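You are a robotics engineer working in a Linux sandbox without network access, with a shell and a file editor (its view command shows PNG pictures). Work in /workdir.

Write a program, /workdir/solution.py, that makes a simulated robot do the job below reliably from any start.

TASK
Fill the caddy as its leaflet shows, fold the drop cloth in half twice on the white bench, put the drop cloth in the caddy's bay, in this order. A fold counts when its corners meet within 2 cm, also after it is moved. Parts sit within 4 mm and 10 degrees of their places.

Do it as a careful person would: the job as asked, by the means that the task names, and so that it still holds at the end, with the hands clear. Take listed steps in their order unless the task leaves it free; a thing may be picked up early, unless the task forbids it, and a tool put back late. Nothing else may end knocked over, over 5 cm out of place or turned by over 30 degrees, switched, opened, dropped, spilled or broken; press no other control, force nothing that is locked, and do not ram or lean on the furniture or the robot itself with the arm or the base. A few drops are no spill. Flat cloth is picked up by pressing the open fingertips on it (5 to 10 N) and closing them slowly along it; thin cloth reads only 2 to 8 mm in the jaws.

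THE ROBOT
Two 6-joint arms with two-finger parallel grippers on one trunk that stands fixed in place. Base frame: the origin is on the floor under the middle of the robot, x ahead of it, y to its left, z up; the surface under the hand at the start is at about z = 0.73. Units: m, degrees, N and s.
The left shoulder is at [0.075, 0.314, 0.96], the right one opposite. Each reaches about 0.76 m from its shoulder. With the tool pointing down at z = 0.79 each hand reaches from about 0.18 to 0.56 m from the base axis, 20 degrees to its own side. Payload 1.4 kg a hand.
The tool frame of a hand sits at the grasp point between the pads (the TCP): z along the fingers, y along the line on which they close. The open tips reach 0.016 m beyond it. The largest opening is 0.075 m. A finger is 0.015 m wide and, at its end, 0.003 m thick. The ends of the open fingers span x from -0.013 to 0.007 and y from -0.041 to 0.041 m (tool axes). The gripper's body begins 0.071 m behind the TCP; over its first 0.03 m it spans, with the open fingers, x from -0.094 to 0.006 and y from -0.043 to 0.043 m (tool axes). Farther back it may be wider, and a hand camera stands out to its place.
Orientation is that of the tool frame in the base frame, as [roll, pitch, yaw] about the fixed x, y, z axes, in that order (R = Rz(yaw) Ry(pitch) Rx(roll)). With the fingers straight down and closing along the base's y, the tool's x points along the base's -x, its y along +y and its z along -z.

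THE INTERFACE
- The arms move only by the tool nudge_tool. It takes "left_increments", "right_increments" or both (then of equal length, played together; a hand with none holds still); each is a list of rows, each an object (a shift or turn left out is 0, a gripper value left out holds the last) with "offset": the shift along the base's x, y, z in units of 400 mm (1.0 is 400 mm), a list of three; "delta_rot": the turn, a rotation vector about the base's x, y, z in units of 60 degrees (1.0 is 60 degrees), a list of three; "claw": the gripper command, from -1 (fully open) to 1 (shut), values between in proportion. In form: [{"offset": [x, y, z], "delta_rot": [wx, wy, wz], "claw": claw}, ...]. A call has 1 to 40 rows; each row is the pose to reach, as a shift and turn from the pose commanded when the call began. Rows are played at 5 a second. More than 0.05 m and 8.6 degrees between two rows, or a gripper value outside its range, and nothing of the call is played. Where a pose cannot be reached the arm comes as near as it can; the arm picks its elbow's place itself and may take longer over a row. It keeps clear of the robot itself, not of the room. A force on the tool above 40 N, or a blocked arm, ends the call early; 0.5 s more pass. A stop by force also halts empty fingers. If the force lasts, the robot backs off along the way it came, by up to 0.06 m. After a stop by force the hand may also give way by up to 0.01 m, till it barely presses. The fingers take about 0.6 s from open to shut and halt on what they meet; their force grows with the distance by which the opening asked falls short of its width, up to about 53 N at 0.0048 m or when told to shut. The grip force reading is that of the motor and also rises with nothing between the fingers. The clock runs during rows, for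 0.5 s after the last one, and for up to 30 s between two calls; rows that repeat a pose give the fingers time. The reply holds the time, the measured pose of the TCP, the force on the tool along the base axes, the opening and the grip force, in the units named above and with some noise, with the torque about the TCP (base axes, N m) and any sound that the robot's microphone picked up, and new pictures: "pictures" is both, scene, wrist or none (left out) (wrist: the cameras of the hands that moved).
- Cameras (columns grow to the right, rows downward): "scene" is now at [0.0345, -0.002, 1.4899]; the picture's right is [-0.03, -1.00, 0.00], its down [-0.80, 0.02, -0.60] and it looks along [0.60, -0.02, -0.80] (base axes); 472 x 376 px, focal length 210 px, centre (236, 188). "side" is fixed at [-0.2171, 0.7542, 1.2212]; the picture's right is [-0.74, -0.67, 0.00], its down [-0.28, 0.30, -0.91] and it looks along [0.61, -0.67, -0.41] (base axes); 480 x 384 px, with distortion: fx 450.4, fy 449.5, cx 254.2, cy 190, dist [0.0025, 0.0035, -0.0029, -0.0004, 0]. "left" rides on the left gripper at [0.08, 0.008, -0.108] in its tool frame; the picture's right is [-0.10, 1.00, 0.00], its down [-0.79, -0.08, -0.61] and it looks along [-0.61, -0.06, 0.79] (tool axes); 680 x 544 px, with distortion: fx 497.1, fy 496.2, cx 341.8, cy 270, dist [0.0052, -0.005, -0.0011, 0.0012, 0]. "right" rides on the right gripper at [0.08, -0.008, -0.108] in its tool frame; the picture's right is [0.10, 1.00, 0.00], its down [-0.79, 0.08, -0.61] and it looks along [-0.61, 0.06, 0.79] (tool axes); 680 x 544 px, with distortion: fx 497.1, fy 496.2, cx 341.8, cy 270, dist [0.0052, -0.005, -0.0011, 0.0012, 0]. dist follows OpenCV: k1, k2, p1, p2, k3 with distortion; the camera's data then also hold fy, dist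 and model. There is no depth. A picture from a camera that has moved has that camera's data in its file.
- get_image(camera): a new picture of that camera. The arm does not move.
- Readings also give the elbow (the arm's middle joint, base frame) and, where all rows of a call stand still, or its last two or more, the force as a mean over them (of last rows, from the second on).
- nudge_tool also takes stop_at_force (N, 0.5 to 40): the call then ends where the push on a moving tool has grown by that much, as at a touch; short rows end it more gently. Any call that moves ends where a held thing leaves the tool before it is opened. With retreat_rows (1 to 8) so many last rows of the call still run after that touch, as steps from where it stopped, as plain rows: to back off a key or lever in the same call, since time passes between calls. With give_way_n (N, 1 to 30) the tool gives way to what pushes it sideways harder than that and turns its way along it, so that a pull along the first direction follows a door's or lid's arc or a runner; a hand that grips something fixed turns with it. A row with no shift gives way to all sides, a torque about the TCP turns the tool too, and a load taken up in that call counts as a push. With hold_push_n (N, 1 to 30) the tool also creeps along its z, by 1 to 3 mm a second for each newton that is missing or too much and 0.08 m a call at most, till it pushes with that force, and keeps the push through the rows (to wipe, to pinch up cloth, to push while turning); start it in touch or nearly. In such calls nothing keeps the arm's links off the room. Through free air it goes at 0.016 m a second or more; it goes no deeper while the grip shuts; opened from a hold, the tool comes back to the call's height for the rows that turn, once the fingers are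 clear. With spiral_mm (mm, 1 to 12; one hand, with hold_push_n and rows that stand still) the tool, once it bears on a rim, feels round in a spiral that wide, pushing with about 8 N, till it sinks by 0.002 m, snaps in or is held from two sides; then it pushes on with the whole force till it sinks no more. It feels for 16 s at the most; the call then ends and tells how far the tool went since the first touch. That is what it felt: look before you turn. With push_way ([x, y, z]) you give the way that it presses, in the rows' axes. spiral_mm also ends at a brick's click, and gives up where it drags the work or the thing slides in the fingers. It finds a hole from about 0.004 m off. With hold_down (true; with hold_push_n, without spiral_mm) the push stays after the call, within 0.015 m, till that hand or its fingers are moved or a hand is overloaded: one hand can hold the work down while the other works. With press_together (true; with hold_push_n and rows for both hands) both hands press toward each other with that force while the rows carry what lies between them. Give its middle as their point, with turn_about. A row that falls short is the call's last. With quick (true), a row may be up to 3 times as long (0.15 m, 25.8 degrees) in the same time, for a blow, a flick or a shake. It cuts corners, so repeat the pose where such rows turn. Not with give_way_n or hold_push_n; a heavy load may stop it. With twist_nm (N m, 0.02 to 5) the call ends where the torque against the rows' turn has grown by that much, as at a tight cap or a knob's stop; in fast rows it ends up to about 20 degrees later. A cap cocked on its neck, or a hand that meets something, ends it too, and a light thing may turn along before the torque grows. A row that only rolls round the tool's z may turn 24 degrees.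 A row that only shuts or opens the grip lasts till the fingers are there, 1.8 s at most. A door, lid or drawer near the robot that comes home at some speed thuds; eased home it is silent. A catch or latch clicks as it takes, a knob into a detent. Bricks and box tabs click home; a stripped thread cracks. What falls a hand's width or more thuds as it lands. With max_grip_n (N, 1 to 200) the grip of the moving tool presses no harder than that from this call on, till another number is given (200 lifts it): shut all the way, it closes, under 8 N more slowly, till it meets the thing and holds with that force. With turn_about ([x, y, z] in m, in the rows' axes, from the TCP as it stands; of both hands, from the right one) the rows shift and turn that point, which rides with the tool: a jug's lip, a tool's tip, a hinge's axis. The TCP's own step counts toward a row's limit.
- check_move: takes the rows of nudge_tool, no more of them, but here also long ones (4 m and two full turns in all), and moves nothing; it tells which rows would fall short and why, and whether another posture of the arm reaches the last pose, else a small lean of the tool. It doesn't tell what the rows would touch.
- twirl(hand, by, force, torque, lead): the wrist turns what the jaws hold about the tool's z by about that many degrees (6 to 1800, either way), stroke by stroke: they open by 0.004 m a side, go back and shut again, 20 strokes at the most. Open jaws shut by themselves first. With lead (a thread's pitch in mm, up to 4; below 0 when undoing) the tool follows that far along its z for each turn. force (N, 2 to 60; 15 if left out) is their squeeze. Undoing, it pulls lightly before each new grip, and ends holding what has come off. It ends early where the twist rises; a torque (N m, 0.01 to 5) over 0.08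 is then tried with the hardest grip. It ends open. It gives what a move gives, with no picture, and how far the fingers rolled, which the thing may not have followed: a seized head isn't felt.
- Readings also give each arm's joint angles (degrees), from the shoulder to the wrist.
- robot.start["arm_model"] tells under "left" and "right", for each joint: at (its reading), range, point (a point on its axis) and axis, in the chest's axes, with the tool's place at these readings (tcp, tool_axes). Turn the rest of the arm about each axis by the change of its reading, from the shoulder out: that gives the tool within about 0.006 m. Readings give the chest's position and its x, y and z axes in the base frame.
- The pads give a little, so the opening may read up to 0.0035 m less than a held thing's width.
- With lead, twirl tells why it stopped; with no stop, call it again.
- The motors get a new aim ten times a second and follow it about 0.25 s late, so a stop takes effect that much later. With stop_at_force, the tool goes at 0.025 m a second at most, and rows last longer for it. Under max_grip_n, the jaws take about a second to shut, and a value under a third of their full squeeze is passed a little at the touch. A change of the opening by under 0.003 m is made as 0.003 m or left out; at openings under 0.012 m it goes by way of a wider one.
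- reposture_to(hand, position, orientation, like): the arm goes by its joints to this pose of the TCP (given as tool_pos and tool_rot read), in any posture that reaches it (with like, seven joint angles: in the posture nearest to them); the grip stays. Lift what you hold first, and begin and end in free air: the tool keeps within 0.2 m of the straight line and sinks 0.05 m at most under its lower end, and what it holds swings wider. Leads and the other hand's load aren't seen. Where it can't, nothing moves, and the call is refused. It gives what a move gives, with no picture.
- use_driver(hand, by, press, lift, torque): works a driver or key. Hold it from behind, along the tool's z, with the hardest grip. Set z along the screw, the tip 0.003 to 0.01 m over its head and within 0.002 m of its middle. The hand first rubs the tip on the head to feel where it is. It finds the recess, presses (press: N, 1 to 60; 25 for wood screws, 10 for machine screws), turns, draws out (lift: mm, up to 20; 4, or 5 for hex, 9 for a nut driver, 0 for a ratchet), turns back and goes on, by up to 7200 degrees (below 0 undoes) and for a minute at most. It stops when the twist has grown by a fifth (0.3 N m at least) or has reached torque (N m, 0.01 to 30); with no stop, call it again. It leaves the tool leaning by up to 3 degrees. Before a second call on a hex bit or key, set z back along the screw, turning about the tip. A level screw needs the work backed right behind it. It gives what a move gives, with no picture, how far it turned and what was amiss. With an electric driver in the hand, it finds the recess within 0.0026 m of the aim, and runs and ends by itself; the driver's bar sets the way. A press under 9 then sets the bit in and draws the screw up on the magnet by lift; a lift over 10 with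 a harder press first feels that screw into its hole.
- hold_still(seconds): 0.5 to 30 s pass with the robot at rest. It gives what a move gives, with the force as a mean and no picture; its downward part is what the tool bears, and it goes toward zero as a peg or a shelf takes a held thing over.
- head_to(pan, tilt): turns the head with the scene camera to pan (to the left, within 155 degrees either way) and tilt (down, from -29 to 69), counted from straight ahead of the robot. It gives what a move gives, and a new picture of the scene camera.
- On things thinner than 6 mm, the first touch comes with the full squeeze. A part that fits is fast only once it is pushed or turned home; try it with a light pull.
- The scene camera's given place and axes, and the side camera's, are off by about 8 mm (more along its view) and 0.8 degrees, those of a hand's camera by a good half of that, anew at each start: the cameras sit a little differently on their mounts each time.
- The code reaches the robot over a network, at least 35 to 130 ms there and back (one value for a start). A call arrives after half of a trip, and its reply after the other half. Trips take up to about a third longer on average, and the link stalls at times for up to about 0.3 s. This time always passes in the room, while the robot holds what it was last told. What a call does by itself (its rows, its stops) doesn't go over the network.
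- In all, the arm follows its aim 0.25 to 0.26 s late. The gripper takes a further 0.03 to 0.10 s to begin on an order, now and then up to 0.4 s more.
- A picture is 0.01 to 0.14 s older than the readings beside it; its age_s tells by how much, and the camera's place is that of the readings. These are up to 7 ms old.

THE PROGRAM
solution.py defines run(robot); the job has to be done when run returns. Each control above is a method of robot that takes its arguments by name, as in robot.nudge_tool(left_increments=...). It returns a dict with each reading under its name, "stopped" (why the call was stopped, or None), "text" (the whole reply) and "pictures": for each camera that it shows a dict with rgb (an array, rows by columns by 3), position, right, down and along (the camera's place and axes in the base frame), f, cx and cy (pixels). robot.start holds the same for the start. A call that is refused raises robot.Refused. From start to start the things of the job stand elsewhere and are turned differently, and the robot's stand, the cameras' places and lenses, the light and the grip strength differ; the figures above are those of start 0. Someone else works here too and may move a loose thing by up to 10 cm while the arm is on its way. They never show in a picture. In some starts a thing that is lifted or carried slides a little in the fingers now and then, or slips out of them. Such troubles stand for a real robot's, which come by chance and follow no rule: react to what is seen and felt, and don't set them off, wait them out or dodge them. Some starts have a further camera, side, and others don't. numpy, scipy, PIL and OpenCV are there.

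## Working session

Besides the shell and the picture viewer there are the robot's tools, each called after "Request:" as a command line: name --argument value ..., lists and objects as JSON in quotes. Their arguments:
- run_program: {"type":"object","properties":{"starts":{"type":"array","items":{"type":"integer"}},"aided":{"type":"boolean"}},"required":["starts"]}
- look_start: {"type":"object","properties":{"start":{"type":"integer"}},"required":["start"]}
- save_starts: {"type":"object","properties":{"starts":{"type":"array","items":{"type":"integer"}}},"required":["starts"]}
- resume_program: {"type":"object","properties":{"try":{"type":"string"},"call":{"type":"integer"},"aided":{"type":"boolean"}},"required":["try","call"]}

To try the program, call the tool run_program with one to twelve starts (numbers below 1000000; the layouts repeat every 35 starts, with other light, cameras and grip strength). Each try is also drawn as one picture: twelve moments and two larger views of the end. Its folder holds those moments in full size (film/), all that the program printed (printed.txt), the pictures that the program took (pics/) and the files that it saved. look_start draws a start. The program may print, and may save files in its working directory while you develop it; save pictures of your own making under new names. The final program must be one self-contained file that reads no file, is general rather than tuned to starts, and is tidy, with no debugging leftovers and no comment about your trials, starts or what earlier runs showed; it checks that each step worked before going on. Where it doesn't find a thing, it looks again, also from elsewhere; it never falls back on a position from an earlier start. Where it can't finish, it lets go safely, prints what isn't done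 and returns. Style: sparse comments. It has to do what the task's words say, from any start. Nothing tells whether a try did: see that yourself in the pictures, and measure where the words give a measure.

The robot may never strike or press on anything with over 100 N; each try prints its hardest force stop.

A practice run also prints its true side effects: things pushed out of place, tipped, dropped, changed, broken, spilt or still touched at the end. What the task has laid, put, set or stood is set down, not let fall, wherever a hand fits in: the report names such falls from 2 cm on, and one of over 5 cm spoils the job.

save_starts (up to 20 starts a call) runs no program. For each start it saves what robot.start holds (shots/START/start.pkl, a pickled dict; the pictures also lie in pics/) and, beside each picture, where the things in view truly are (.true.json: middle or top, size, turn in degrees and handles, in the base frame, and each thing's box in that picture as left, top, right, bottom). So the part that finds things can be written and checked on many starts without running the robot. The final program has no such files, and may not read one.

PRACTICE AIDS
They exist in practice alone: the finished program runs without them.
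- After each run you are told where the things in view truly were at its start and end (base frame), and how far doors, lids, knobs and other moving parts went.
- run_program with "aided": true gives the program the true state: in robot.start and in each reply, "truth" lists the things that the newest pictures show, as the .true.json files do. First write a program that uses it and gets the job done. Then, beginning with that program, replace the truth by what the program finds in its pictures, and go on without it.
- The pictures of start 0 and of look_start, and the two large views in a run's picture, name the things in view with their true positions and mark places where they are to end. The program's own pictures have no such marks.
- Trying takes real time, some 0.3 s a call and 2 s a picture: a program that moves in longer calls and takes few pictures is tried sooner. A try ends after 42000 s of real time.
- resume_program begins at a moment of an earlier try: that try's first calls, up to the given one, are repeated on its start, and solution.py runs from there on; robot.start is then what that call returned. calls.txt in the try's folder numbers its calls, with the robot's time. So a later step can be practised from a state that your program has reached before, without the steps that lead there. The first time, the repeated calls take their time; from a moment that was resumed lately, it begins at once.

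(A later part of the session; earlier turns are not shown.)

```bash
cd /workdir; cat dev/xb.py; echo ------; cat dev/xs.py
```

```text
if 'Fake' not in globals(): Fake = int
def setup(robot):
    w = fresh_state(Worker, Recorder(robot)); oc = np.array(w.robot.truth['drop cloth']['own_corners'])
    true = Sheet([*oc.mean(0)[:2], bearing(oc[3] + oc[2] - oc[0] - oc[1])]); sh = Sheet(w.world.sheet.place)
    w.mine = lambda p: sh.world(true.local(np.array(p)))
    for c in PAINTS:
        t = w.robot.truth.get(c + ' paint pot')
        if t and not isinstance(robot, Fake): w.world.parts[c] = Part(c, w.mine(t['centre']) - [0, 0, .022])
    return w
def show(w, tag, cams=('scene',)):
    c, top, op = corners_now(w, cams); log('   CLOTH', tag, w.robot.n, 't %.0f' % w.reply['time'], c.round(3).tolist(), top, op); return w.mine(c)
def plan(w, tips, wishes, *a, most=.014, **k):
    t = time.time(); poses, lack = fit_attitudes(w.world, tips, wishes, *a, **k)
    dev = lambda R, wish: (lambda d: '%d/%d' % (np.degrees(wrap(d[0])), np.degrees(norm(d[1:]))))(attitude_of(R) - wish)
    log('   GAPS %.3f' % lack, ' | '.join(' '.join(dev(R[i], wishes[arm][i]) for i in ((-1,) if len(R) < 10 else (3, 6, 9, -1))) for arm, (p, R) in poses.items()))
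    if lack > most: raise Trouble('lack')
    return poses
class Nip:
    def __init__(s, a, point, heading, opening, lean, inward=None, tilt=0):
        radial = bearing(point - a.base); s.a, s.point, s.opening, s.slide, s.roll = a, point, opening, np.zeros(3), 0
        s.heading = radial + wrap(heading - radial); s.wish = attitude(s.heading, radians(lean))
        if inward is not None:
            t = radians(tilt); s.slide = opening / 2 * (inward * (2 - cos(t)) - UP * sin(t)); s.roll = np.sign(inward @ level(heading + pi / 2)) * sin(t); s.wish[1:] += t * inward[:2]
def pinch(w, nips, force=6, rows=6, least=0):
    arms = [n.a for n in nips]
    poses = plan(w, {n.a: n.point - np.outer([1, 0], n.slide) for n in nips}, {n.a: [n.wish] * 2 for n in nips}, [3, .5, .5], .04, {n.a: n.roll for n in nips})
    for n in nips: n.pose = tip_pose(n.point - n.slide, attitude_of(poses[n.a][1][1]))
    at = lambda dz, out=0: {n.a: n.a.raised(n.pose[0] + out * n.a.side * NORTH, n.pose[1], n.pose[0][2] + dz) for n in nips}
    if max(norm(a.pose()[0] - p) for a, (p, R) in at(0).items()) > .07: w.travel(at(.05, .03 * (len(nips) - 1)), openings={n.a: n.opening for n in nips})
    w.reach(at(.015), tries=1, openings={n.a: n.opening for n in nips}); w.reach(at(.006), .0015, speed=.25, pictures='wrist'); note(w, 'over', *arms)
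    log('   goal', [n.pose[0] for n in nips], [round(n.opening, 4) for n in nips])
    q0 = {a: a.aim - a.q for a in arms}
    w.move({a: a.line([(p - .004 * UP, R)]) for a, (p, R) in at(0).items()}, .15, free=False); note(w, 'touched', *arms)
    for attempt in range(3):
        goal = {a: push_aim(a, -force * UP) for a in arms}; left = {n.a: min(1, n.a.width / n.opening) for n in nips}
        w.send({a: list(np.linspace(a.aim, goal[a], 4)[1:]) for a in arms}, {a: min(a.width, n.opening) for a, n in zip(arms, nips)}); note(w, 'pressed', *arms)
        dq = {n.a: n.a.joints(n.a.pose()[0] + n.slide * left[n.a], n.a.pose()[1]) - n.a.q for n in nips}; k = max(2, round(rows * max(left.values()))); t = np.arange(1, k + 1) / k
        ok = w.send({a: list(goal[a] + np.outer(t, dq[a])) for a in arms}, {n.a: n.opening * left[n.a] * (1 - t) for n in nips}); note(w, 'closed', *arms)
        if ok: break
    if arms[-1].width < least:
        show(w, 'thin', (arms[-1].name,)); w.send({a: [a.aim] * rows for a in arms}, {n.a: n.opening * np.arange(1, rows + 1) / rows for n in nips}); w.send({a: list(np.linspace(a.aim, a.q + a.lag[:, 0], 3)) for a in arms})
        w.move({a: a.line([at(.02)[a]]) for a in arms}, .4, pictures='wrist'); show(w, 'undone'); return False
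    if ok: w.send({a: list(np.linspace(a.aim, a.q + a.lag[:, 0], 3)) for a in arms}, pictures='wrist')
    note(w, 'eased', *arms); return True
def tip_now(a): p, R = a.pose(); return p + R @ [.001, 0, .0145]
def drape(w, arms, hang, goal, way, spin, back=20, stretch=0, floor=BENCH, high=0, lead=.05, drag=.015, vary=False, keep=()):
    tips = np.array([tip_now(a) for a in arms]); mid = tips.mean(0); offs = (tips - mid) * [1, 1, 0]; offs += unit(offs) * stretch / 2
    begin = goal - way * (hang + drag + .5 * lead); top = max(floor + hang + .024, high); bent = at_height(begin + way * lead, floor + hang - .018); end = at_height(goal, floor + .009)
    keys = [(at_height(mid, z), 0) for z in (mid[2], BENCH + .25 * hang, BENCH + .65 * hang, BENCH + hang + .024)]
    keys += [(at_height(mid + t * (begin - mid), top), t) for t in (.33, .66, 1)] + [(at_height(begin, floor + hang + .012), 1)]
    keys += [(bent + t * (end - bent), 1) for t in (0, .25, .5, .75, 1)]
    way_of = {a: np.array([c + about(UP, spin * t) @ off for c, t in keys]) for a, off in zip(arms, offs)}; wishes = {}
    for a in arms:
        now = attitude_of(a.pose()[1]); now[0] = bearing(tip_now(a) - a.base) + wrap(now[0] - bearing(tip_now(a) - a.base))
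        wishes[a] = np.array([[now[0] + spin * t, *((about(UP, spin * t) @ [*now[1:], 0])[:2] - radians(back) * way[:2] * np.clip((k - 8) / 4, 0, 1))] for k, (c, t) in enumerate(keys)])
    weights = np.full((len(keys), 3), .4); weights[:, 0] = .8; weights[0] = 10; weights[6:9] = 1.2, .8, .8
    poses = plan(w, way_of, wishes, weights, 0.); first = 1
    for last, speed in ((4, .5), (7, .5), (9, .25), (13, .4)):
        if last == 7 and vary:
            for more in (.008, -.008, 0):
                w.move({a: a.line([(p[3] + more / 2 * unit(off), R[3])]) for (a, (p, R)), off in zip(poses.items(), offs)}, .3); note(w, 'arc 5', *arms); show(w, 'arc', ('side',))
        w.move({a: a.line(list(zip(p[first:last], R[first:last]))) for a, (p, R) in poses.items()}, speed, rest=2 * (last == 7), pictures='both' if last != 9 else 'scene'); note(w, 'arc %d' % last, *arms); first = last
        show(w, 'arc', ('side',) if last != 13 else ('scene',))
        if last == 4 and min(a.width for a in arms) < .0007: raise Trouble('lost')
    arms = [a for a in arms if a not in keep]; w.grip({a: .024 for a in arms}, 2)
    out = {a: (a.pose()[0] - .025 * a.pose()[1][:, 2] + .012 * way, a.pose()[1]) for a in arms}
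    w.move({a: a.line([a.raised(*pose, pose[0][2] + dz) for dz in (.001, .05)]) for a, pose in out.items()}, .4, pictures='wrist')
def room(w):
    b = w.world.board.world([[x, y, 0] for x in (-.075, .075) for y in (-.145, .145)]); c = w.world.caddy.world([[x, y, 0] for x in (-.105, .105) for y in (-.188, .188)])
    return c[:, 1].max(), b[:, 1].min()
THETA = float(os.environ.get('THETA', 52)); CX = float(os.environ.get('CX', .405))
def fold1(w, size, drag):
    sh = w.world.sheet; hx, hy = Sheet.HALF; ex, ey = sh.frame[1].T[:2]; w.park(*w.arms); low, high = room(w)
    C = np.array([max(CX, sh.place[0] - .075), np.clip(0, low + .18, high - .18), BENCH]); m = w.mirror = -1 if C[1] > 0 else 1; way = level(m * radians(THETA)); spin = m * radians(THETA) - sh.place[2]
    pinch(w, [Nip(a, sh.world([0, a.side * (hy - .016), .001]), bearing(-a.side * ey), size, 15) for a in w.arms]); show(w, 'pinched')
    drape(w, w.arms, hx - .014, C + way * .085, way, spin, 35, lead=.04, drag=drag)
    c = show(w, 'FOLD1', ('side', 'scene')); log('   FOLD1 errors', size, [np.round([(p - q) @ way, (p - q) @ np.cross(UP, way), p[2] - q[2]], 3) for p, q in ((c[0], c[3]), (c[1], c[2]))], 'centre off', ((c.mean(0) + .1 * way - C) @ np.c_[way, np.cross(UP, way)]).round(3))
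    if isinstance(w.robot, Fake): c = np.array([C - .1 * way + s * hy * np.cross(UP, way) for s in (1, -1, -1, 1)]) + .003 * UP
    if max(norm(c[0] - c[3]), norm(c[1] - c[2])) > .045: raise Trouble('fold 1 too bad')
    return c
def rel(c, way): return ((c - c.mean(0)) @ np.c_[way, np.cross(UP, way), UP] * 1000).round().astype(int).tolist()
def spread(c): return round(1000 * max(norm(p - q) for p in c for q in c))
def say(w, tag, way, cams=('side',)):
    c = show(w, tag, cams if 'side' in w.robot.start['pictures'] else ('scene',)); log('   >>', tag, spread(c), str(rel(c, way)).replace(' ', ''), 'z %d' % (1000 * (c[:, 2].min() - BENCH))); return c
def heading_now(a): now = attitude_of(a.pose()[1]); radial = bearing(tip_now(a) - a.base); now[0] = radial + wrap(now[0] - radial); return now
def follow(w, a, tips, wishes, stages, firm=()):
    tips = np.array([tip_now(a)] + tips); wishes = np.array([heading_now(a)] + wishes); weights = np.full((len(tips), 3), .5); weights[:, 0] = 1; weights[0] = 10
    for k in firm: weights[k] = 2, 1, 1
    p, R = plan(w, {a: tips}, {a: wishes}, weights, 0.)[a]; first = 1
    for last, speed, tag in stages:
        w.move({a: a.line(list(zip(p[first:last + 1], R[first:last + 1])))}, speed, rest=3 * (tag == 'hang'), pictures='wrist' if tag in ('hang', 'laid') else 'none'); first = last + 1; note(w, tag, a); yield tag
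------
exec(open('/workdir/dev/xb.py').read())
exec('ints = ' + open('/workdir/dev/x14.py').read().split('ints = ')[1].split('def first')[0])
exec('def hem' + open('/workdir/dev/x14.py').read().split('def hem')[1].split('def let_go')[0])
exec('def lay_plan' + open('/workdir/dev/x14.py').read().split('def lay_plan')[1].split('F = [')[0])
W, HALF = .294, .197
class Site:
    def __init__(s, K, angle): s.K, s.angle = np.asarray(K), np.asarray(angle); s.e, s.n = level(s.angle), level(s.angle + pi / 2)
    def __getitem__(s, i): return Site(s.K[i], s.angle[i])
    def at(s, x, y, z=0): return s.K + x * s.e + y * s.n + z * UP
    def attitude(s, heading, lean, towards): return np.concatenate([(s.angle + radians(heading))[..., None], radians(lean) * level(s.angle + radians(towards))[..., :2]], -1)
    def local(s, p): return (p - s.K) @ np.c_[s.e, s.n, UP]
def want(world, arm, tips, attitudes, width=.04):
    p, R = tip_pose(tips, attitudes); q = arm.joints(p, R); spheres = hand_spheres(width); spheres = spheres[spheres[:, 2] < -.01]; c, r = arm_spheres(arm.chain(q), width)
    return np.maximum(0, np.max([.1 * (.14 - margins(q).min(-1)), .014 - trunk_clearance(arm, spheres, p, R), .016 - world.clearance(spheres, p, R), .012 - (world.distance(c[:, 8:]) - r[8:]).min(-1)], 0))
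def ground(world, s, length):
    g = np.array([s.at(x, y) for x in np.linspace(-.01, length + .01, 12) for y in np.linspace(-.01, .21, 9)]); bench, _, board, caddy = world.regions(g)
    return 6 * board.mean(0) + 100 * np.maximum(0, world.sheet.place[0] - .235 - g[..., 0].min(0)) + 100 * np.maximum(0, .012 - world.distance(g + .03 * UP).min(0)) + 20 * caddy.mean(0)
def sites(xs, ys, angles):
    x, y, a = (v.ravel() for v in np.meshgrid(xs, ys, radians(angles))); return Site(np.c_[x, y, 0 * x + BENCH], a)
def face_cost(w, s, toward, options):
    costs = []
    for off, lean in options:
        u = (off if toward == 90 else 90 - off); at = (lambda a, b, z: s.at(b, a, z)) if toward == 90 else s.at; att = s.attitude(u - (90 if toward == 90 else 75), lean, u)
        costs.append(250 * np.max([want(w.world, w.right, at(*p), att, .055) for p in ((.03, .04, .026), (.13, .05, .026), (.12, .012, .034))], 0) + abs(off - 22) / 60 + (50 - lean) / 30)
    return np.min(costs, 0), np.argmin(costs, 0)
FACES = [(off, lean) for off in (-10, 10, 25, 40) for lean in (50, 40)]
def site1(w):
    s = sites(np.arange(.38, .51, .02), np.arange(-.22, .06, .015), np.arange(40, 91, 10)); world = w.world; g = ground(world, s, W); keep = g < g.min() + 2; s, g = s[keep], g[keep]
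    f, k = face_cost(w, s, 90, FACES)
    lacks = [want(world, w.left, s.at(.02, .17), s.attitude(195, 10, 180)), want(world, w.right, s.at(.016, .185, .01), s.attitude(0, 20, -80)), want(world, w.left, s.at(.278, .185, .01), s.attitude(185, 20, -100)),
             want(world, w.right, s.at(.016, -.05, .2), s.attitude(0, 15, -45)), want(world, w.left, s.at(.278, -.05, .2), s.attitude(185, 20, -100))]
    cost = g + f + 100 * np.sum(lacks, 0) + .3 * np.abs(s.angle - radians(68)); i = cost.argmin()
    log('   SITE 1', s.K[i][:2], '%.0f' % np.degrees(s.angle[i]), FACES[k[i]], 'g %.2f f %.2f' % (g[i], f[i]), ints([l[i] for l in lacks])); return s[i], FACES[k[i]]
def site2(w):
    s = sites(np.arange(.30, .45, .015), np.arange(-.18, .1, .015), np.arange(0, 51, 7.5)); world = w.world; g = ground(world, s, W / 2); keep = g < g.min() + 2; s, g = s[keep], g[keep]
    f, k = face_cost(w, s, 0, FACES)
    lacks = [want(world, w.right, s.at(.022, .025, .008), s.attitude(-80, 45, 20), .02), want(world, w.left, s.at(.025, .165, .012), s.attitude(210, 15, -90), .02), want(world, w.left, s.at(.125, .035), s.attitude(-90, 12, -80)),
             want(world, w.right, s.at(-.015, .025, .3), s.attitude(-90, 25, 40), 0.), want(world, w.left, s.at(-.015, .165, .3), s.attitude(210, 15, -90), 0.)]
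    cost = g + f + 100 * np.sum(lacks, 0) + .5 * np.abs(s.angle - radians(25)); i = cost.argmin()
    log('   SITE 2', s.K[i][:2], '%.0f' % np.degrees(s.angle[i]), FACES[k[i]], 'g %.2f f %.2f' % (g[i], f[i]), ints([l[i] for l in lacks])); return s[i], FACES[k[i]]
```

```bash
cd /workdir; cat dev/x15.py; echo ------; cat dev/x14.py; echo -----; cat src/p_cloth.py
```

```text
exec(open('/workdir/dev/xs.py').read())
def first(w, S):
    sh = w.world.sheet; hx, hy = Sheet.HALF; ex, ey = sh.frame[1].T[:2]; w.park(*w.arms)
    pinch(w, [Nip(a, sh.world([0, a.side * (hy - .016), .001]), bearing(-a.side * ey), .042, 15) for a in w.arms])
    drape(w, w.arms, hx - .014, S.at(W / 2, .182), S.n, S.angle - pi / 2 - sh.place[2], 25, lead=.04, drag=.03)
    c = show(w, 'FOLD1', ('side', 'scene')); log('   >> FOLD1 L,R', ints([S.local(c[0]) - S.local(c[3]), S.local(c[1]) - S.local(c[2])]), 'K', ints(S.local(c[[1, 2]].mean(0))), ints(S.local(c[[0, 3]].mean(0))))
    if fake(w): return S
    if max(norm(c[0] - c[3]), norm(c[1] - c[2])) > .04: raise Trouble('fold 1 too bad')
    return Site(at_height(c[[1, 2]].mean(0), BENCH), bearing(c[0] + c[3] - c[1] - c[2]))
def face(w, K, toward, inward, length, which, option, bite, height, pull, depth, opening, side, twist):
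    """The left hand lifts the edge at its far end; the right one slides under it and takes the corner K."""
    a, b = w.right, w.left; off, lean = radians(option); u = cos(off) * inward + sin(off) * toward; far = K + length * toward; axes = np.c_[inward, toward, UP]; mirror = np.cross(inward, toward)[2] > 0
    w.travel({a: w.viewpoint(a, K, .26, 0, 10, lowest=.86) or w.parking(a)}, pictures='wrist'); note(w, 'LOOK', a); w.park(a)
    inset = next((x for x in np.arange(.02, .065, .005) if norm((far + x * inward - (bite / 2) * toward - b.base)[:2]) < .478), .065)
    hem(w, b, far + inset * inward, -toward, bearing(-inward) + radians(twist), bite, .005, 6); P = tip_now(b); L = (P - K) @ toward
    top = P + height * UP + .3 * height * inward - pull * height * toward; E = top - .9 * inset * inward; sag = (1 - np.sqrt(max(0, 1 - ((height - .012) / L) ** 2))) * L
    K2 = K + max(0, sag - pull * height) * toward; along = unit((E - K2) * [1, 1, 0]); across = unit(inward - (inward @ along) * along); heading = bearing(u) - radians(90 if mirror else 75)
    end = K2 + side * along + depth * across + .006 * UP; entry = K2 + ((E - K2) @ along - .012) * along + (depth + .004) * across + .006 * UP
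    lower = np.array([entry - .07 * u + .045 * UP, entry - .042 * u + .008 * UP, entry, end]); now = heading_now(b); wish = attitude(near(a, K, heading), lean, bearing(u))
    def up(R): return R[..., 1] * np.sign(R[..., 2, 1:2]) * opening / 2
    tips = {a: lower + up(tip_pose(end, wish)[1]), b: np.array([P, top, top, top])}
    wishes = {a: [wish] * 4, b: [now] + [np.r_[now[0], -.5 * inward[:2] - .3 * toward[:2]]] * 3}
    weights = np.array([[[1, 1, 1], [1.5, 2, 2], [2, 3, 3], [2, 3, 3]], [[10] * 3] + [[1, .4, .4]] * 3]); poses = plan(w, tips, wishes, weights, opening, most=.02)
    tips[a] = lower + up(poses[a][1]); poses = plan(w, tips, wishes, weights, opening, most=.02); log('   entry', np.degrees([attitude_of(R) - wish for R in poses[a][1]]).round().tolist()); at = lambda h, i: (poses[h][0][i], poses[h][1][i]); low = lambda: tip_now(a) - up(a.pose()[1]) * a.width / opening
    w.move({b: b.line([at(b, 2)])}, .35); c = show(w, 'lifted', ('side',)); log('   >> lifted', (bite, height, pull), 'L', ints(L), 'w', b.width, ints((c[which] - K2) @ axes))
    sidle(w, a, at(a, 0), openings={a: opening}); w.reach({a: at(a, 1)}, .003, tries=2, pictures='both')
    w.move({a: a.line([at(a, 2)])}, .3, pictures='wrist'); note(w, 'entered', a); w.move({a: a.line([at(a, 3)])}, .2, pictures='wrist'); note(w, 'traced', a)
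    c = show(w, 'traced', ('side',)); p, R = a.pose(); log('   >> traced', (depth, side), 'lean %.0f' % np.degrees(np.arccos(-R[2, 2])), 'tip', ints((low() - end) @ axes), ints((c[which] - low()) @ axes))
    widths = np.linspace(a.width, 0, 6)[1:]; w.send({a: a.lead(a.joints(p - np.outer((a.width - widths) / opening, up(R)), R))}, {a: widths}); w.grip({a: 0}, 2, pictures='wrist'); note(w, 'gripped', a)
    c = show(w, 'held', ('side',)); log('   >> HELD', spread(c[which]), 'w', a.width, ints((c[which] - tip_now(a)) @ a.pose()[1]))
    if a.width < .0012: raise Trouble('empty')
    return L - side
def second(w, S1, S, span, option, lean, height, depth, side, twist):
    a, b = w.right, w.left; over = .012; spin = S.angle - S1.angle; e, n = S1.e, S1.n; tips = {h: tip_now(h) for h in (a, b)}; mid = (tips[a] + tips[b]) / 2; off = radians(option[0]); ways, wishes = {}, {}
    for h, s, end in ((a, 0, depth), (b, 1, .026)):
        L = W - end + .004; at = lambda x, z: S.at(x, side + s * span, z); rest = L - W / 2 - over; goal = S.at(-.015, side + span / 2); apart = (s - .5) * span * n
        keys = [tips[h]] + [at_height(mid + t * (goal - mid) + about(UP, spin * t) @ apart, BENCH + f * (L + .03)) + k * e for t, f, k in ((0, .33, .03), (.2, .62, .07), (.6, .92, .05))] + [at(-.015, L + .03), at(-.015, L + .01)]
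        keys += [at(.065, L - .03), at(.11, L - .09), at(W / 2 + over + .015, rest + .006)]; z = height if h is a else .012; R = W / 2 + over + .015 - end
        keys += [at(end + R * (1 - t), z + (rest + .006 - z) * (1 - t ** 1.5)) for t in (.25, .5, .75, 1)]; now = heading_now(h); ways[h] = np.array(keys)
        hang = S1.attitude(-85, 22, 55) if h is a else S1.attitude(180 + twist, 18, -110); last = S.attitude(np.degrees(off) - 90, lean, np.degrees(off)) if h is a else S.attitude(180 + twist, 15, -60)
        spun = lambda att, angle: np.r_[att[0] + angle, (about(UP, angle) @ [*att[1:], 0])[:2]]; hang[0] = now[0] + wrap(hang[0] - now[0]); final = spun(hang, spin); last[0] = final[0] + wrap(last[0] - final[0])
        wishes[h] = np.array([now] + [spun(now + f * (hang - now), spin * t) for t, f in ((0, .4), (.2, .8), (.6, 1))] + [final + t * (last - final) for t in (0, 0, 0, 0, 0, .2, .5, .8, 1)])
    weights = np.full((13, 3), .4); weights[:, 0] = .8; weights[0] = 10; weights[-1] = 2, 1, 1; poses = plan(w, ways, wishes, weights, 0., most=.025); start = 1; shift = 0
    for last, speed in ((5, .5), (9, .35), (11, .35), (13, .3)):
        w.move({h: h.line([(p[i] + shift * (1, .7)[i == 11], R[i]) for i in range(start, last)]) for h, (p, R) in poses.items()}, speed, rest=2 * (last == 5), pictures='both' if last != 13 else 'wrist'); note(w, 'S %d' % last); start = last
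        c = show(w, 'S', ('side',)); log('   >> S', last, ints(S.local(c)), 'w', a.width, b.width, 'tips', ints([S.local(tip_now(h)) for h in (a, b)]))
        if last == 11 and not fake(w): shift = np.clip((c[0] + c[3]) / 2 - S.K, -.04, .04) * [1, 1, 0]
    w.grip({b: .024}, 2); p, R = b.pose(); w.move({b: b.line([(p - .02 * R[:, 2] + .01 * S.n, R), b.raised(p + .02 * S.n, R, p[2] + .07)])}, .4)
    w.grip({a: .014}, 2); p, R = a.pose(); u = unit(R[:, 2] * [1, 1, 0]); w.move({a: a.line([(p - .028 * u + .006 * UP, R), (p - .04 * u + .04 * UP, R)])}, .3, pictures='wrist')
    c = say(w, f'FOLD2 lean {np.degrees(np.arccos(-R[2, 2])):.0f}', S.e)
    if fake(w): return S
    if spread(c) > 55: raise Trouble('too bad')
    return Site(at_height(c.mean(0), BENCH), S.angle)
V = [dict(f=(.035, .07, .35, .022, .055, .024), lean=50, t=(.05, .06, .3, .022, .055, .022)), dict(f=(.045, .085, .45, .026, .06, .026), lean=40, t=(.06, .07, .45, .026, .06, .026))]
def run(robot):
    w = setup(robot); t0 = time.time(); w.robot.head_to(pan=0, tilt=60); v = V[START in (2, 5, 8, 13, 16)]; twist = 15
    for name in Caddy.HOLES: w.world.parts['seat', name] = w.world.seat(name)
    try:
        (S1, o1), (S2, o2) = site1(w), site2(w); S1 = first(w, S1)
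        span = face(w, S1.K, S1.n, S1.e, HALF, [1, 2], o1, *v['f'], twist)
        S2 = second(w, S1, S2, span - .004, o1, v['lean'], .011, v['f'][3], v['f'][5], twist); w.park(w.left)
        face(w, S2.K, S2.e, S2.n, .145, [0, 1, 2, 3], o2, *v['t'], 0); b = w.left
        w.grip({b: .03}, 2); p, R = b.pose(); w.move({b: b.line([(p - .03 * R[:, 2] + .02 * UP + .02 * S2.n, R)])}, .5); w.park(b); stow(w, 45, v['t'][3])
    except Exception: log(traceback.format_exc()); print('ERR')
    finally: log('real %.0f sim %.0f' % (time.time() - t0, w.reply['time']))
------
exec(open('/workdir/dev/xb.py').read())
TH1, TH2 = (radians(float(os.environ.get(k, v))) for k, v in (('TH1', 30), ('TH2', 92))); CX = float(os.environ.get('CX', .43)); KX = float(os.environ.get('KX', .305)); W = .294
ints = lambda a: str((1000 * np.asarray(a)).round().astype(int).tolist()).replace(' ', '')
fake = lambda w: isinstance(w.robot, Fake)
def near(a, point, heading): radial = bearing(point - a.base); return radial + wrap(heading - radial)
def sidle(w, a, pose, **k):
    other, = set(w.arms) - {a}; best = -1, None
    for back in (0, .09, .18, .24):
        try:
            via = pose[0] - back * level(bearing(pose[0] - a.base)) + .3 * back * UP, pose[1]
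            if trunk_clearance(a, hand_spheres(OPEN), *via) < .012: via = pose[0] + back * (a.side * NORTH + .3 * UP), pose[1]
            path = w.route(a, via); path = np.vstack([path, a.line([pose], path[-1])])
        except Trouble: continue
        best = max(best, (arms_gap({a: path, other: other.q}, .05).min(), path), key=lambda o: o[0])
        if best[0] > .018: break
    log('   GAPS sidle %.3f back %.2f' % (best[0], back))
    if best[0] < .005: raise Trouble('no way')
    w.move({a: best[1]}, **k)
def first(w):
    sh = w.world.sheet; hx, hy = Sheet.HALF; ex, ey = sh.frame[1].T[:2]; w.park(*w.arms); low, high = room(w)
    C = np.array([max(CX, sh.place[0] - .06), np.clip(-.02, low + .17, high - .17), BENCH]); n = level(TH1); e = np.cross(n, UP)
    pinch(w, [Nip(a, sh.world([0, a.side * (hy - .016), .001]), bearing(-a.side * ey), .042, 15) for a in w.arms])
    drape(w, w.arms, hx - .014, C + n * .085, n, TH1 - sh.place[2], 30, lead=.04, drag=.03, keep=(w.left,))
    c = show(w, 'FOLD1', ('side',)); log('   >> FOLD1', ints([(c[0] - c[3]) @ np.c_[e, n], (c[1] - c[2]) @ np.c_[e, n]]), 'K1 from left tip', ints((c[[0, 3]] - tip_now(w.left)) @ np.c_[e, n]))
    if fake(w): c = np.array([C - .095 * n + s * hy * e for s in (-1, 1, 1, -1)])
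    return c, e, n
def hem(w, a, edge, inward, heading, bite, h, force, holder=None):
    opening = bite + .008; mid = at_height(edge + (opening / 2 - .008) * inward, BENCH)
    tips = {a: np.array([mid + .04 * UP, mid])}; wishes = {a: [attitude(near(a, mid, heading), radians(8))] * 2}
    if holder: tips[holder] = np.array([tip_now(holder) + .006 * UP] * 2); wishes[holder] = [heading_now(holder) - np.r_[0, .25 * level(heading)[:2]]] * 2
    poses = plan(w, tips, wishes, [1.5, .5, .5], opening, {a: 0}, most=.025); base = attitude_of(poses[a][1][1]); y = poses[a][1][1][:, 1]; d = unit(y * [1, 1, 0] * np.sign(y @ inward)); inner = mid + opening / 2 * d
    def at(width, dz=0):
        t = np.arcsin(h / max(width, .025))
        return tip_pose(inner + width / 2 * (-d * cos(t) + UP * sin(t)) + (dz + .0027 * sin(t)) * UP, base + np.r_[0, t * d[:2]])
    if holder: w.move({holder: holder.line([(poses[holder][0][0], poses[holder][1][0])])}, .5)
    if norm(a.pose()[0] - at(opening, .03)[0]) > .08: sidle(w, a, at(opening, .04), openings={a: opening})
    w.reach({a: at(opening, .018)}, tries=1, openings={a: opening}); w.reach({a: at(opening, .01)}, .0012, speed=.25, tries=2, pictures='wrist'); note(w, 'over', a)
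    w.move({a: a.line([at(opening, -.004)])}, .15, free=False); goal = push_aim(a, -force * UP); w.send({a: list(np.linspace(a.aim, goal, 3)[1:])}, max_grip_n=200); note(w, 'pressed', a); before = tip_now(a) + a.width / 2 * d; slope = a.pose()[1][2, 1] * np.sign(y @ inward) * opening
    goal = push_aim(a, -force * UP + .6 * force * d); widths = np.linspace(opening, 0, 9)[1:]; dq = np.array([a.joints(*at(x)) for x in widths]) - a.joints(*at(opening))
    turning = (np.arange(6) > 2) & (np.abs(dq[-1]) > .03); goal = np.where(turning, a.q + a.lag[:, 0] + a.lag[:, 1] * np.sign(dq[-1]) + (goal - a.q - a.lag[:, 0]) / 2, goal)
    w.send({a: list(goal + dq)}, {a: widths}, pictures='wrist'); note(w, 'closing', a)
    w.send({a: list(np.linspace(a.aim, a.q + a.lag[:, 0], 3))}, {a: 0}); note(w, 'eased', a)
    c = show(w, 'hem', ('side',)); log('   >> hem', a.name, (bite, h, force), 'w', a.width, 'slope', ints(slope), 'slid', ints((tip_now(a) + a.width / 2 * d - before) @ d), ints((c - tip_now(a)) @ np.c_[d, np.cross(UP, d), UP]))
    return c
def let_go(w, a, e, wide=.045):
    p, R = a.pose(); out = R[:, 1] * np.sign(-R[:, 1] @ e); p = p + out * (wide - a.width) / 2
    w.send({a: a.lead(np.linspace(a.q, a.joints(p, R), 4)[1:])}, {a: np.linspace(a.width, wide, 4)[1:]}, pictures='wrist')
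    w.move({a: a.line([(p - .045 * R[:, 2], R)])}, .3, pictures='wrist')
def second(w, c, e, n, bite, h, force, lean, height):
    a, b = w.right, w.left; inset = .015; over = .012; K = c[[0, 3]].mean(0); hem(w, a, K + inset * n, e, bearing(n), bite, h, force, holder=b)
    low, high = room(w); n2 = level(TH2); e2 = np.cross(n2, UP); spin = TH2 - TH1
    K = np.array([KX, np.clip(.02, low + .12, high - .215), BENCH])
    tips = {h: tip_now(h) for h in (a, b)}; span = (tips[b] - tips[a]) @ n; hang = {a: W - bite + .004, b: W - .044}; ways, wishes = {}, {}
    for h, s in ((a, 0), (b, 1)):
        L = hang[h]; at = lambda x, z: K + x * e2 + (inset + s * span) * n2 + z * UP; rest = L - W / 2 - over; end = bite if h is a else .028
        top = at(-.015, L + .03); mid = (tips[a] + tips[b]) / 2; off = (tips[h] - mid) @ n * n; goal = K - .015 * e2 + (inset + span / 2) * n2
        keys = [tips[h]] + [at_height(mid + t * (goal - mid) + about(UP, spin * t) @ (off + (1 - t) * (tips[h] - mid) @ e * e), BENCH + f * (L + .03)) + k * e for t, f, k in ((.1, .2, .02), (.35, .55, .04), (.7, .85, .02))] + [top, at(-.015, L + .01)]
        keys += [at(.065, L - .03), at(.11, L - .09), at(W / 2 + over + .015, rest + .006)]
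        z = height if h is a else .012; R = W / 2 + over + .015 - end
        keys += [at(end + R * (1 - t), z + (rest + .006 - z) * (1 - t ** 1.5)) for t in (.25, .5, .75, 1)]
        now = heading_now(h); ways[h] = np.array(keys); base = np.r_[(about(UP, spin) @ (.25 * n * (1 if h is a else -1)))[:2]]
        wishes[h] = np.array([np.r_[now[0] + spin * t, (1 - t) * now[1:] + t * base - u * radians(lean if h is a else 15) * e2[:2]] for t, u in zip((0, .1, .35, .7, 1, 1, 1, 1, 1, 1, 1, 1, 1), (0,) * 9 + (.2, .5, .8, 1))])
    weights = np.full((13, 3), .4); weights[:, 0] = .8; weights[0] = 10; weights[-1] = 2, 1, 1; poses = plan(w, ways, wishes, weights, 0., most=.025); start = 1; shift = 0
    for last, speed in ((5, .5), (9, .35), (11, .35), (13, .3)):
        w.move({h: h.line([(p[i] + shift * (1, .7)[i == 11], R[i]) for i in range(start, last)]) for h, (p, R) in poses.items()}, speed, rest=2 * (last == 5), pictures='both' if last == 11 else 'none'); note(w, 'S %d' % last); start = last
        if last != 9: c = show(w, 'S', ('side',)); log('   >> S', last, ints((c - K) @ np.c_[e2, n2, UP]), 'w', a.width, b.width)
        if last == 11 and not fake(w): shift = np.clip((c[1] + c[2]) / 2 - K, -.04, .04) * [1, 1, 0]
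    w.grip({b: .024}, 2); p, R = b.pose(); w.move({b: b.line([(p - .02 * R[:, 2] + .01 * n2, R), b.raised(p + .02 * n2, R, p[2] + .07)])}, .4)
    let_go(w, a, e2); c = say(w, f'FOLD2 {(lean, height)}', e2)
    return (np.array([K] * 4) if fake(w) else c), e2, n2
def take(w, c, e, n, bite, height, pull, depth, opening, lean):
    a, b = w.right, w.left; K = at_height(c.mean(0), BENCH); u = unit(cos(.5) * n + sin(.5) * e); B = K + .145 * e; w.park(a)
    inset = next((x for x in np.arange(.02, .065, .005) if norm((B + x * n - (bite / 2) * e - b.base)[:2]) < .478), .065)
    c1 = hem(w, b, B + inset * n, -e, bearing(-n), bite, .005, 6); P = tip_now(b); L = (P - K) @ e
    top = P + height * UP + .3 * height * n - pull * height * e; E = top - .9 * inset * n; sag = (1 - np.sqrt(max(0, 1 - ((height - .012) / L) ** 2))) * L
    K2 = K + max(0, sag - pull * height) * e; along = unit((E - K2) * [1, 1, 0]); across = np.cross(UP, along); lift = opening / 2 * (sin(radians(lean)) * UP + cos(radians(lean)) * n) + .006 * UP
    end = K2 + depth * (.95 * along + across) + lift; entry = K2 + ((E - K2) @ along - .012) * along + depth * across + lift
    tips = {a: np.array([entry - .075 * u + .03 * UP, entry - .05 * u + .004 * UP, entry, end]), b: np.array([P, top, top, top])}; now = heading_now(b)
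    wishes = {a: [attitude(near(a, K, bearing(e) - .2), radians(lean), bearing(u))] * 4, b: [now] + [np.r_[now[0], -.6 * n[:2] - .3 * e[:2]]] * 3}
    weights = np.array([[[1, 1, 1], [1.5, 2, 2], [2, 3, 3], [2, 3, 3]], [[10] * 3] + [[1, .4, .4]] * 3]); poses = plan(w, tips, wishes, weights, opening); at = lambda h, i: (poses[h][0][i], poses[h][1][i])
    w.move({b: b.line([at(b, 1)])}, .35); c2 = show(w, 'lifted', ('side',)); log('   >> lifted', (bite, height, pull), 'inset', ints(inset), 'w', b.width, ints((c2 - K2) @ np.c_[e, n, UP]))
    sidle(w, a, at(a, 0), openings={a: opening}); w.reach({a: at(a, 1)}, .003, tries=2, pictures='both')
    w.move({a: a.line([at(a, 2)])}, .3, pictures='wrist'); note(w, 'entered', a); w.move({a: a.line([at(a, 3)])}, .2, pictures='wrist'); note(w, 'traced', a)
    c2 = show(w, 'traced', ('side',)); R = a.pose()[1]; log('   >> traced', (depth, opening), 'lean %.0f' % np.degrees(np.arccos(-R[2, 2])), ints((c2 - tip_now(a)) @ R))
    w.grip({a: 0}, 4, pictures='wrist'); w.grip({b: .03}, 2); p, R = b.pose(); w.move({b: b.line([(p - .03 * R[:, 2] + .02 * UP + .02 * n, R)])}, .5); w.park(b)
    c2 = show(w, 'held', ('side',)); log('   >> HELD', spread(c2), 'w', a.width, ints((c2 - tip_now(a)) @ a.pose()[1]))
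    if a.width < .0015: raise Trouble('empty')
def lay_plan(w, K, e, n, floor, lean, depth):
    a = w.right; u = unit(.199 * n + .147 * e); flip = np.cross(e, n)[2]; hang = .247 - 1.3 * depth; end = at_height(K + 1.3 * depth * u, floor + .011); begin = end + (hang - .03) * u
    h1 = near(a, end, bearing(u) - flip * pi / 2); here, now = tip_now(a), heading_now(a); top = BENCH + hang + (.03 if floor == BENCH else .09); over = here + .1 * unit(np.r_[now[1:], 0]); z0 = floor + hang
    tips = [here] + [at_height(here + t * (over - here), here[2] + t * (top - here[2])) for t in (.33, .66, 1)] + [at_height(over + t * (begin - over), top) for t in (.33, .66, 1)] + [at_height(begin, z0 - .005)]
    tips += [at_height(begin + t * (end - begin), z0 - .005 + f * (end[2] - z0 + .005)) for t, f in ((.2, .15), (.5, .45), (.8, .78), (1, 1))] + [end - .02 * u + .035 * UP]
    wishes = [now] + [np.r_[now[0], t * now[1:]] for t in (.85, .7, .5)] + [np.r_[now[0] + t * (h1 - now[0]), .5 * (1 - t) * now[1:] + .4 * t * u[:2]] for t in (.33, .66, 1, 1)] + [np.r_[h1, (.4 + t * (radians(lean) - .4)) * u[:2]] for t in (0, .3, .7, 1, 1)]
    weights = np.full((13, 3), .4); weights[:, 0] = 1; weights[0] = 10; weights[11] = 1.5, 1, 1; t0 = time.time()
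    poses, lack = fit_attitudes(w.world, {a: np.array(tips)}, {a: np.array(wishes)}, weights, .01); p, R = poses[a]; d = attitude_of(R[11]) - wishes[11]; d[0] = wrap(d[0])
    log('   GAPS lay %.3f flip %d dev' % (lack, round(flip)), np.degrees(d).round(), '%.1fs' % (time.time() - t0)); return 100 * lack + abs(d[0]) + norm(d[1:]), p, R, u, e
def lay(w, cost, p, R, u, e, tag):
    a = w.right; first = 1
    if cost > 3: raise Trouble('no lay')
    for last, speed, step in ((3, .5, 'hang'), (7, .5, 'over'), (11, .35, 'laid')):
        w.move({a: a.line(list(zip(p[first:last + 1], R[first:last + 1])))}, speed, rest=2 * (step == 'hang'), pictures='both' if step != 'over' else 'none'); first = last + 1; note(w, step, a)
        if step != 'over': say(w, step, e)
    got = np.degrees(heading_now(a)[1:] @ u[:2]); w.grip({a: .016}, 2); q, S = a.pose(); w.move({a: a.line([(q - .02 * S[:, 2], S), (p[12], R[12])])}, .3, pictures='wrist')
    return say(w, f'{tag} got {got:.0f}', e)
def stow(w, lean, depth):
    a = w.right; cad = w.world.caddy; ex, ey = cad.frame[1].T[:2]; bay = cad.world([0, .055, 0])
    options = [lay_plan(w, bay - .062 * e - .088 * n, e, n, BENCH + Caddy.FLOOR, lean, depth) for e in (ex, -ex) for n in (ey, -ey)]
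    best = min(options, key=lambda o: o[0]); log('   >> bay cost', [round(o[0], 2) for o in options])
    c = lay(w, *best, 'BAY'); log('   >> in bay', ints(cad.local(c) - [0, .055, 0]))
    w.travel({a: w.viewpoint(a, bay, .36, 0, 0, lowest=.88)}, pictures='wrist')
F = [(.042, .003, 5, 25, .022), (.052, .003, 5, 25, .022), (.042, .004, 4, 25, .016), (.052, .004, 4, 25, .03), (.034, .003, 5, 25, .018)]
T = [(.035, .065, .3, .02, .028, 55), (.06, .05, .3, .02, .028, 55), (.035, .085, .45, .026, .034, 55), (.045, .05, .2, .026, .024, 58), (.06, .062, .5, .022, .036, 50)]
PLANS = {s: (k % 5, [((k + j * 2 + k // 5) % 5, (45, 25, 52, 10)[(k + j) % 4]) for j in range(3)]) for k, s in enumerate((1, 2, 3, 5, 7, 8, 12, 13, 15, 16))}
def run(robot):
    w = setup(robot); t0 = time.time(); w.robot.head_to(pan=0, tilt=60); f, tries = PLANS.get(START, PLANS[1])
    for name in Caddy.HOLES: w.world.parts['seat', name] = w.world.seat(name)
    try:
        c, e, n = second(w, *first(w), *F[f]); home = at_height(c.mean(0), BENCH)
        for j, (k, lean) in enumerate(tries):
            if spread(c) > 55: raise Trouble('too bad')
            if fake(w) and j == 1: continue
            take(w, c, e, n, *T[k])
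            if j == 2: stow(w, 45, T[k][3]); break
            c2 = lay(w, *lay_plan(w, home, e, n, BENCH, lean, T[k][3]), f'REL lean {lean}'); d = c2 - c; log('   >> change', ints((d - d.mean(0)) @ np.c_[e, n]), 'mean', ints((c2.mean(0) - home) @ np.c_[e, n]))
            if not fake(w): c = c2
    except Exception: log(traceback.format_exc()); print('ERR')
    finally: log('real %.0f sim %.0f' % (time.time() - t0, w.reply['time']))
-----


# ------------------------------------------------------------------- cloth

def attitude(heading, lean, towards=None):
    """A hand's heading, and the level vector by which its fingers lean."""
    return np.r_[heading, lean * level(heading if towards is None else towards)[:2]]


def attitude_of(R):
    lean = np.arccos(-R[2, 2]) * unit(R[:2, 2])
    return np.r_[bearing(-turn([-lean[1], lean[0], 0]) @ R[:, 0]), lean]


def tip_pose(tips, attitudes):
    """Tool poses whose fingertips rest on these points."""
    heading, x, y = np.moveaxis(attitudes, -1, 0)
    R = turn(np.stack([y, -x, 0 * x], -1)) @ hand_frame(heading, 0)
    return tips - R @ [0.001, 0, 0.0145] + UP * 0.0055 * np.abs(R[..., 2, :1]), R


def fit_attitudes(world, tips, wishes, weights, width, rolls=None):
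    """Hand attitudes along the ways of the fingertips, as near to the wishes as reach and room allow.

    With rolls, the closing lines keep these slopes. Gives the poses and the worst shortfall in metres.
    """
    arms, wish = list(tips), np.array(list(wishes.values()))
    spheres = hand_spheres(width)
    spheres = spheres[spheres[:, 2] < -0.01]

    def shortfalls(attitudes):
        poses = {arm: tip_pose(tips[arm], a) for arm, a in zip(arms, attitudes)}
        postures = {arm: arm.joints(*pose) for arm, pose in poses.items()}
        lacks = [0.025 - arms_gap(postures, width)] if len(arms) > 1 else []
        for arm, (p, R) in poses.items():
            lacks += [*(0.1 * (0.16 - margins(postures[arm]))).T, 0.016 - trunk_clearance(arm, spheres, p, R),
                      0.018 - world.clearance(spheres, p, R)]
        return np.maximum(lacks, 0), poses

    def residuals(x):
        attitudes = wish + (x - 10).reshape(wish.shape)
        lacks, poses = shortfalls(attitudes)
        slopes = [30 * (poses[arm][1][:, 2, 1] - roll) for arm, roll in (rolls or {}).items()]
        bends = 2 * np.diff(attitudes - wish, axis=1, prepend=(attitudes - wish)[:, :1])
        return np.vstack([150 * lacks, *slopes, *((attitudes - wish) * weights).mT, *bends.mT]).T.ravel()

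    x = np.full(wish.size, 10.0)
    count = wish.shape[1]
    near = np.eye(count) + np.eye(count, k=-1)
    pattern = np.tile(np.kron(near, np.ones((len(residuals(x)) // count, 3))), len(arms))
    x = least_squares(residuals, x, jac_sparsity=pattern, bounds=(8.9, 11.1), diff_step=1e-3, max_nfev=40, ftol=1e-3).x
    lacks, poses = shortfalls(wish + (x - 10).reshape(wish.shape))
    if lacks.max() > 0.004: log('   GAPS which', np.unravel_index(lacks.argmax(), lacks.shape), lacks.shape)  #D
    return poses, lacks.max()
```

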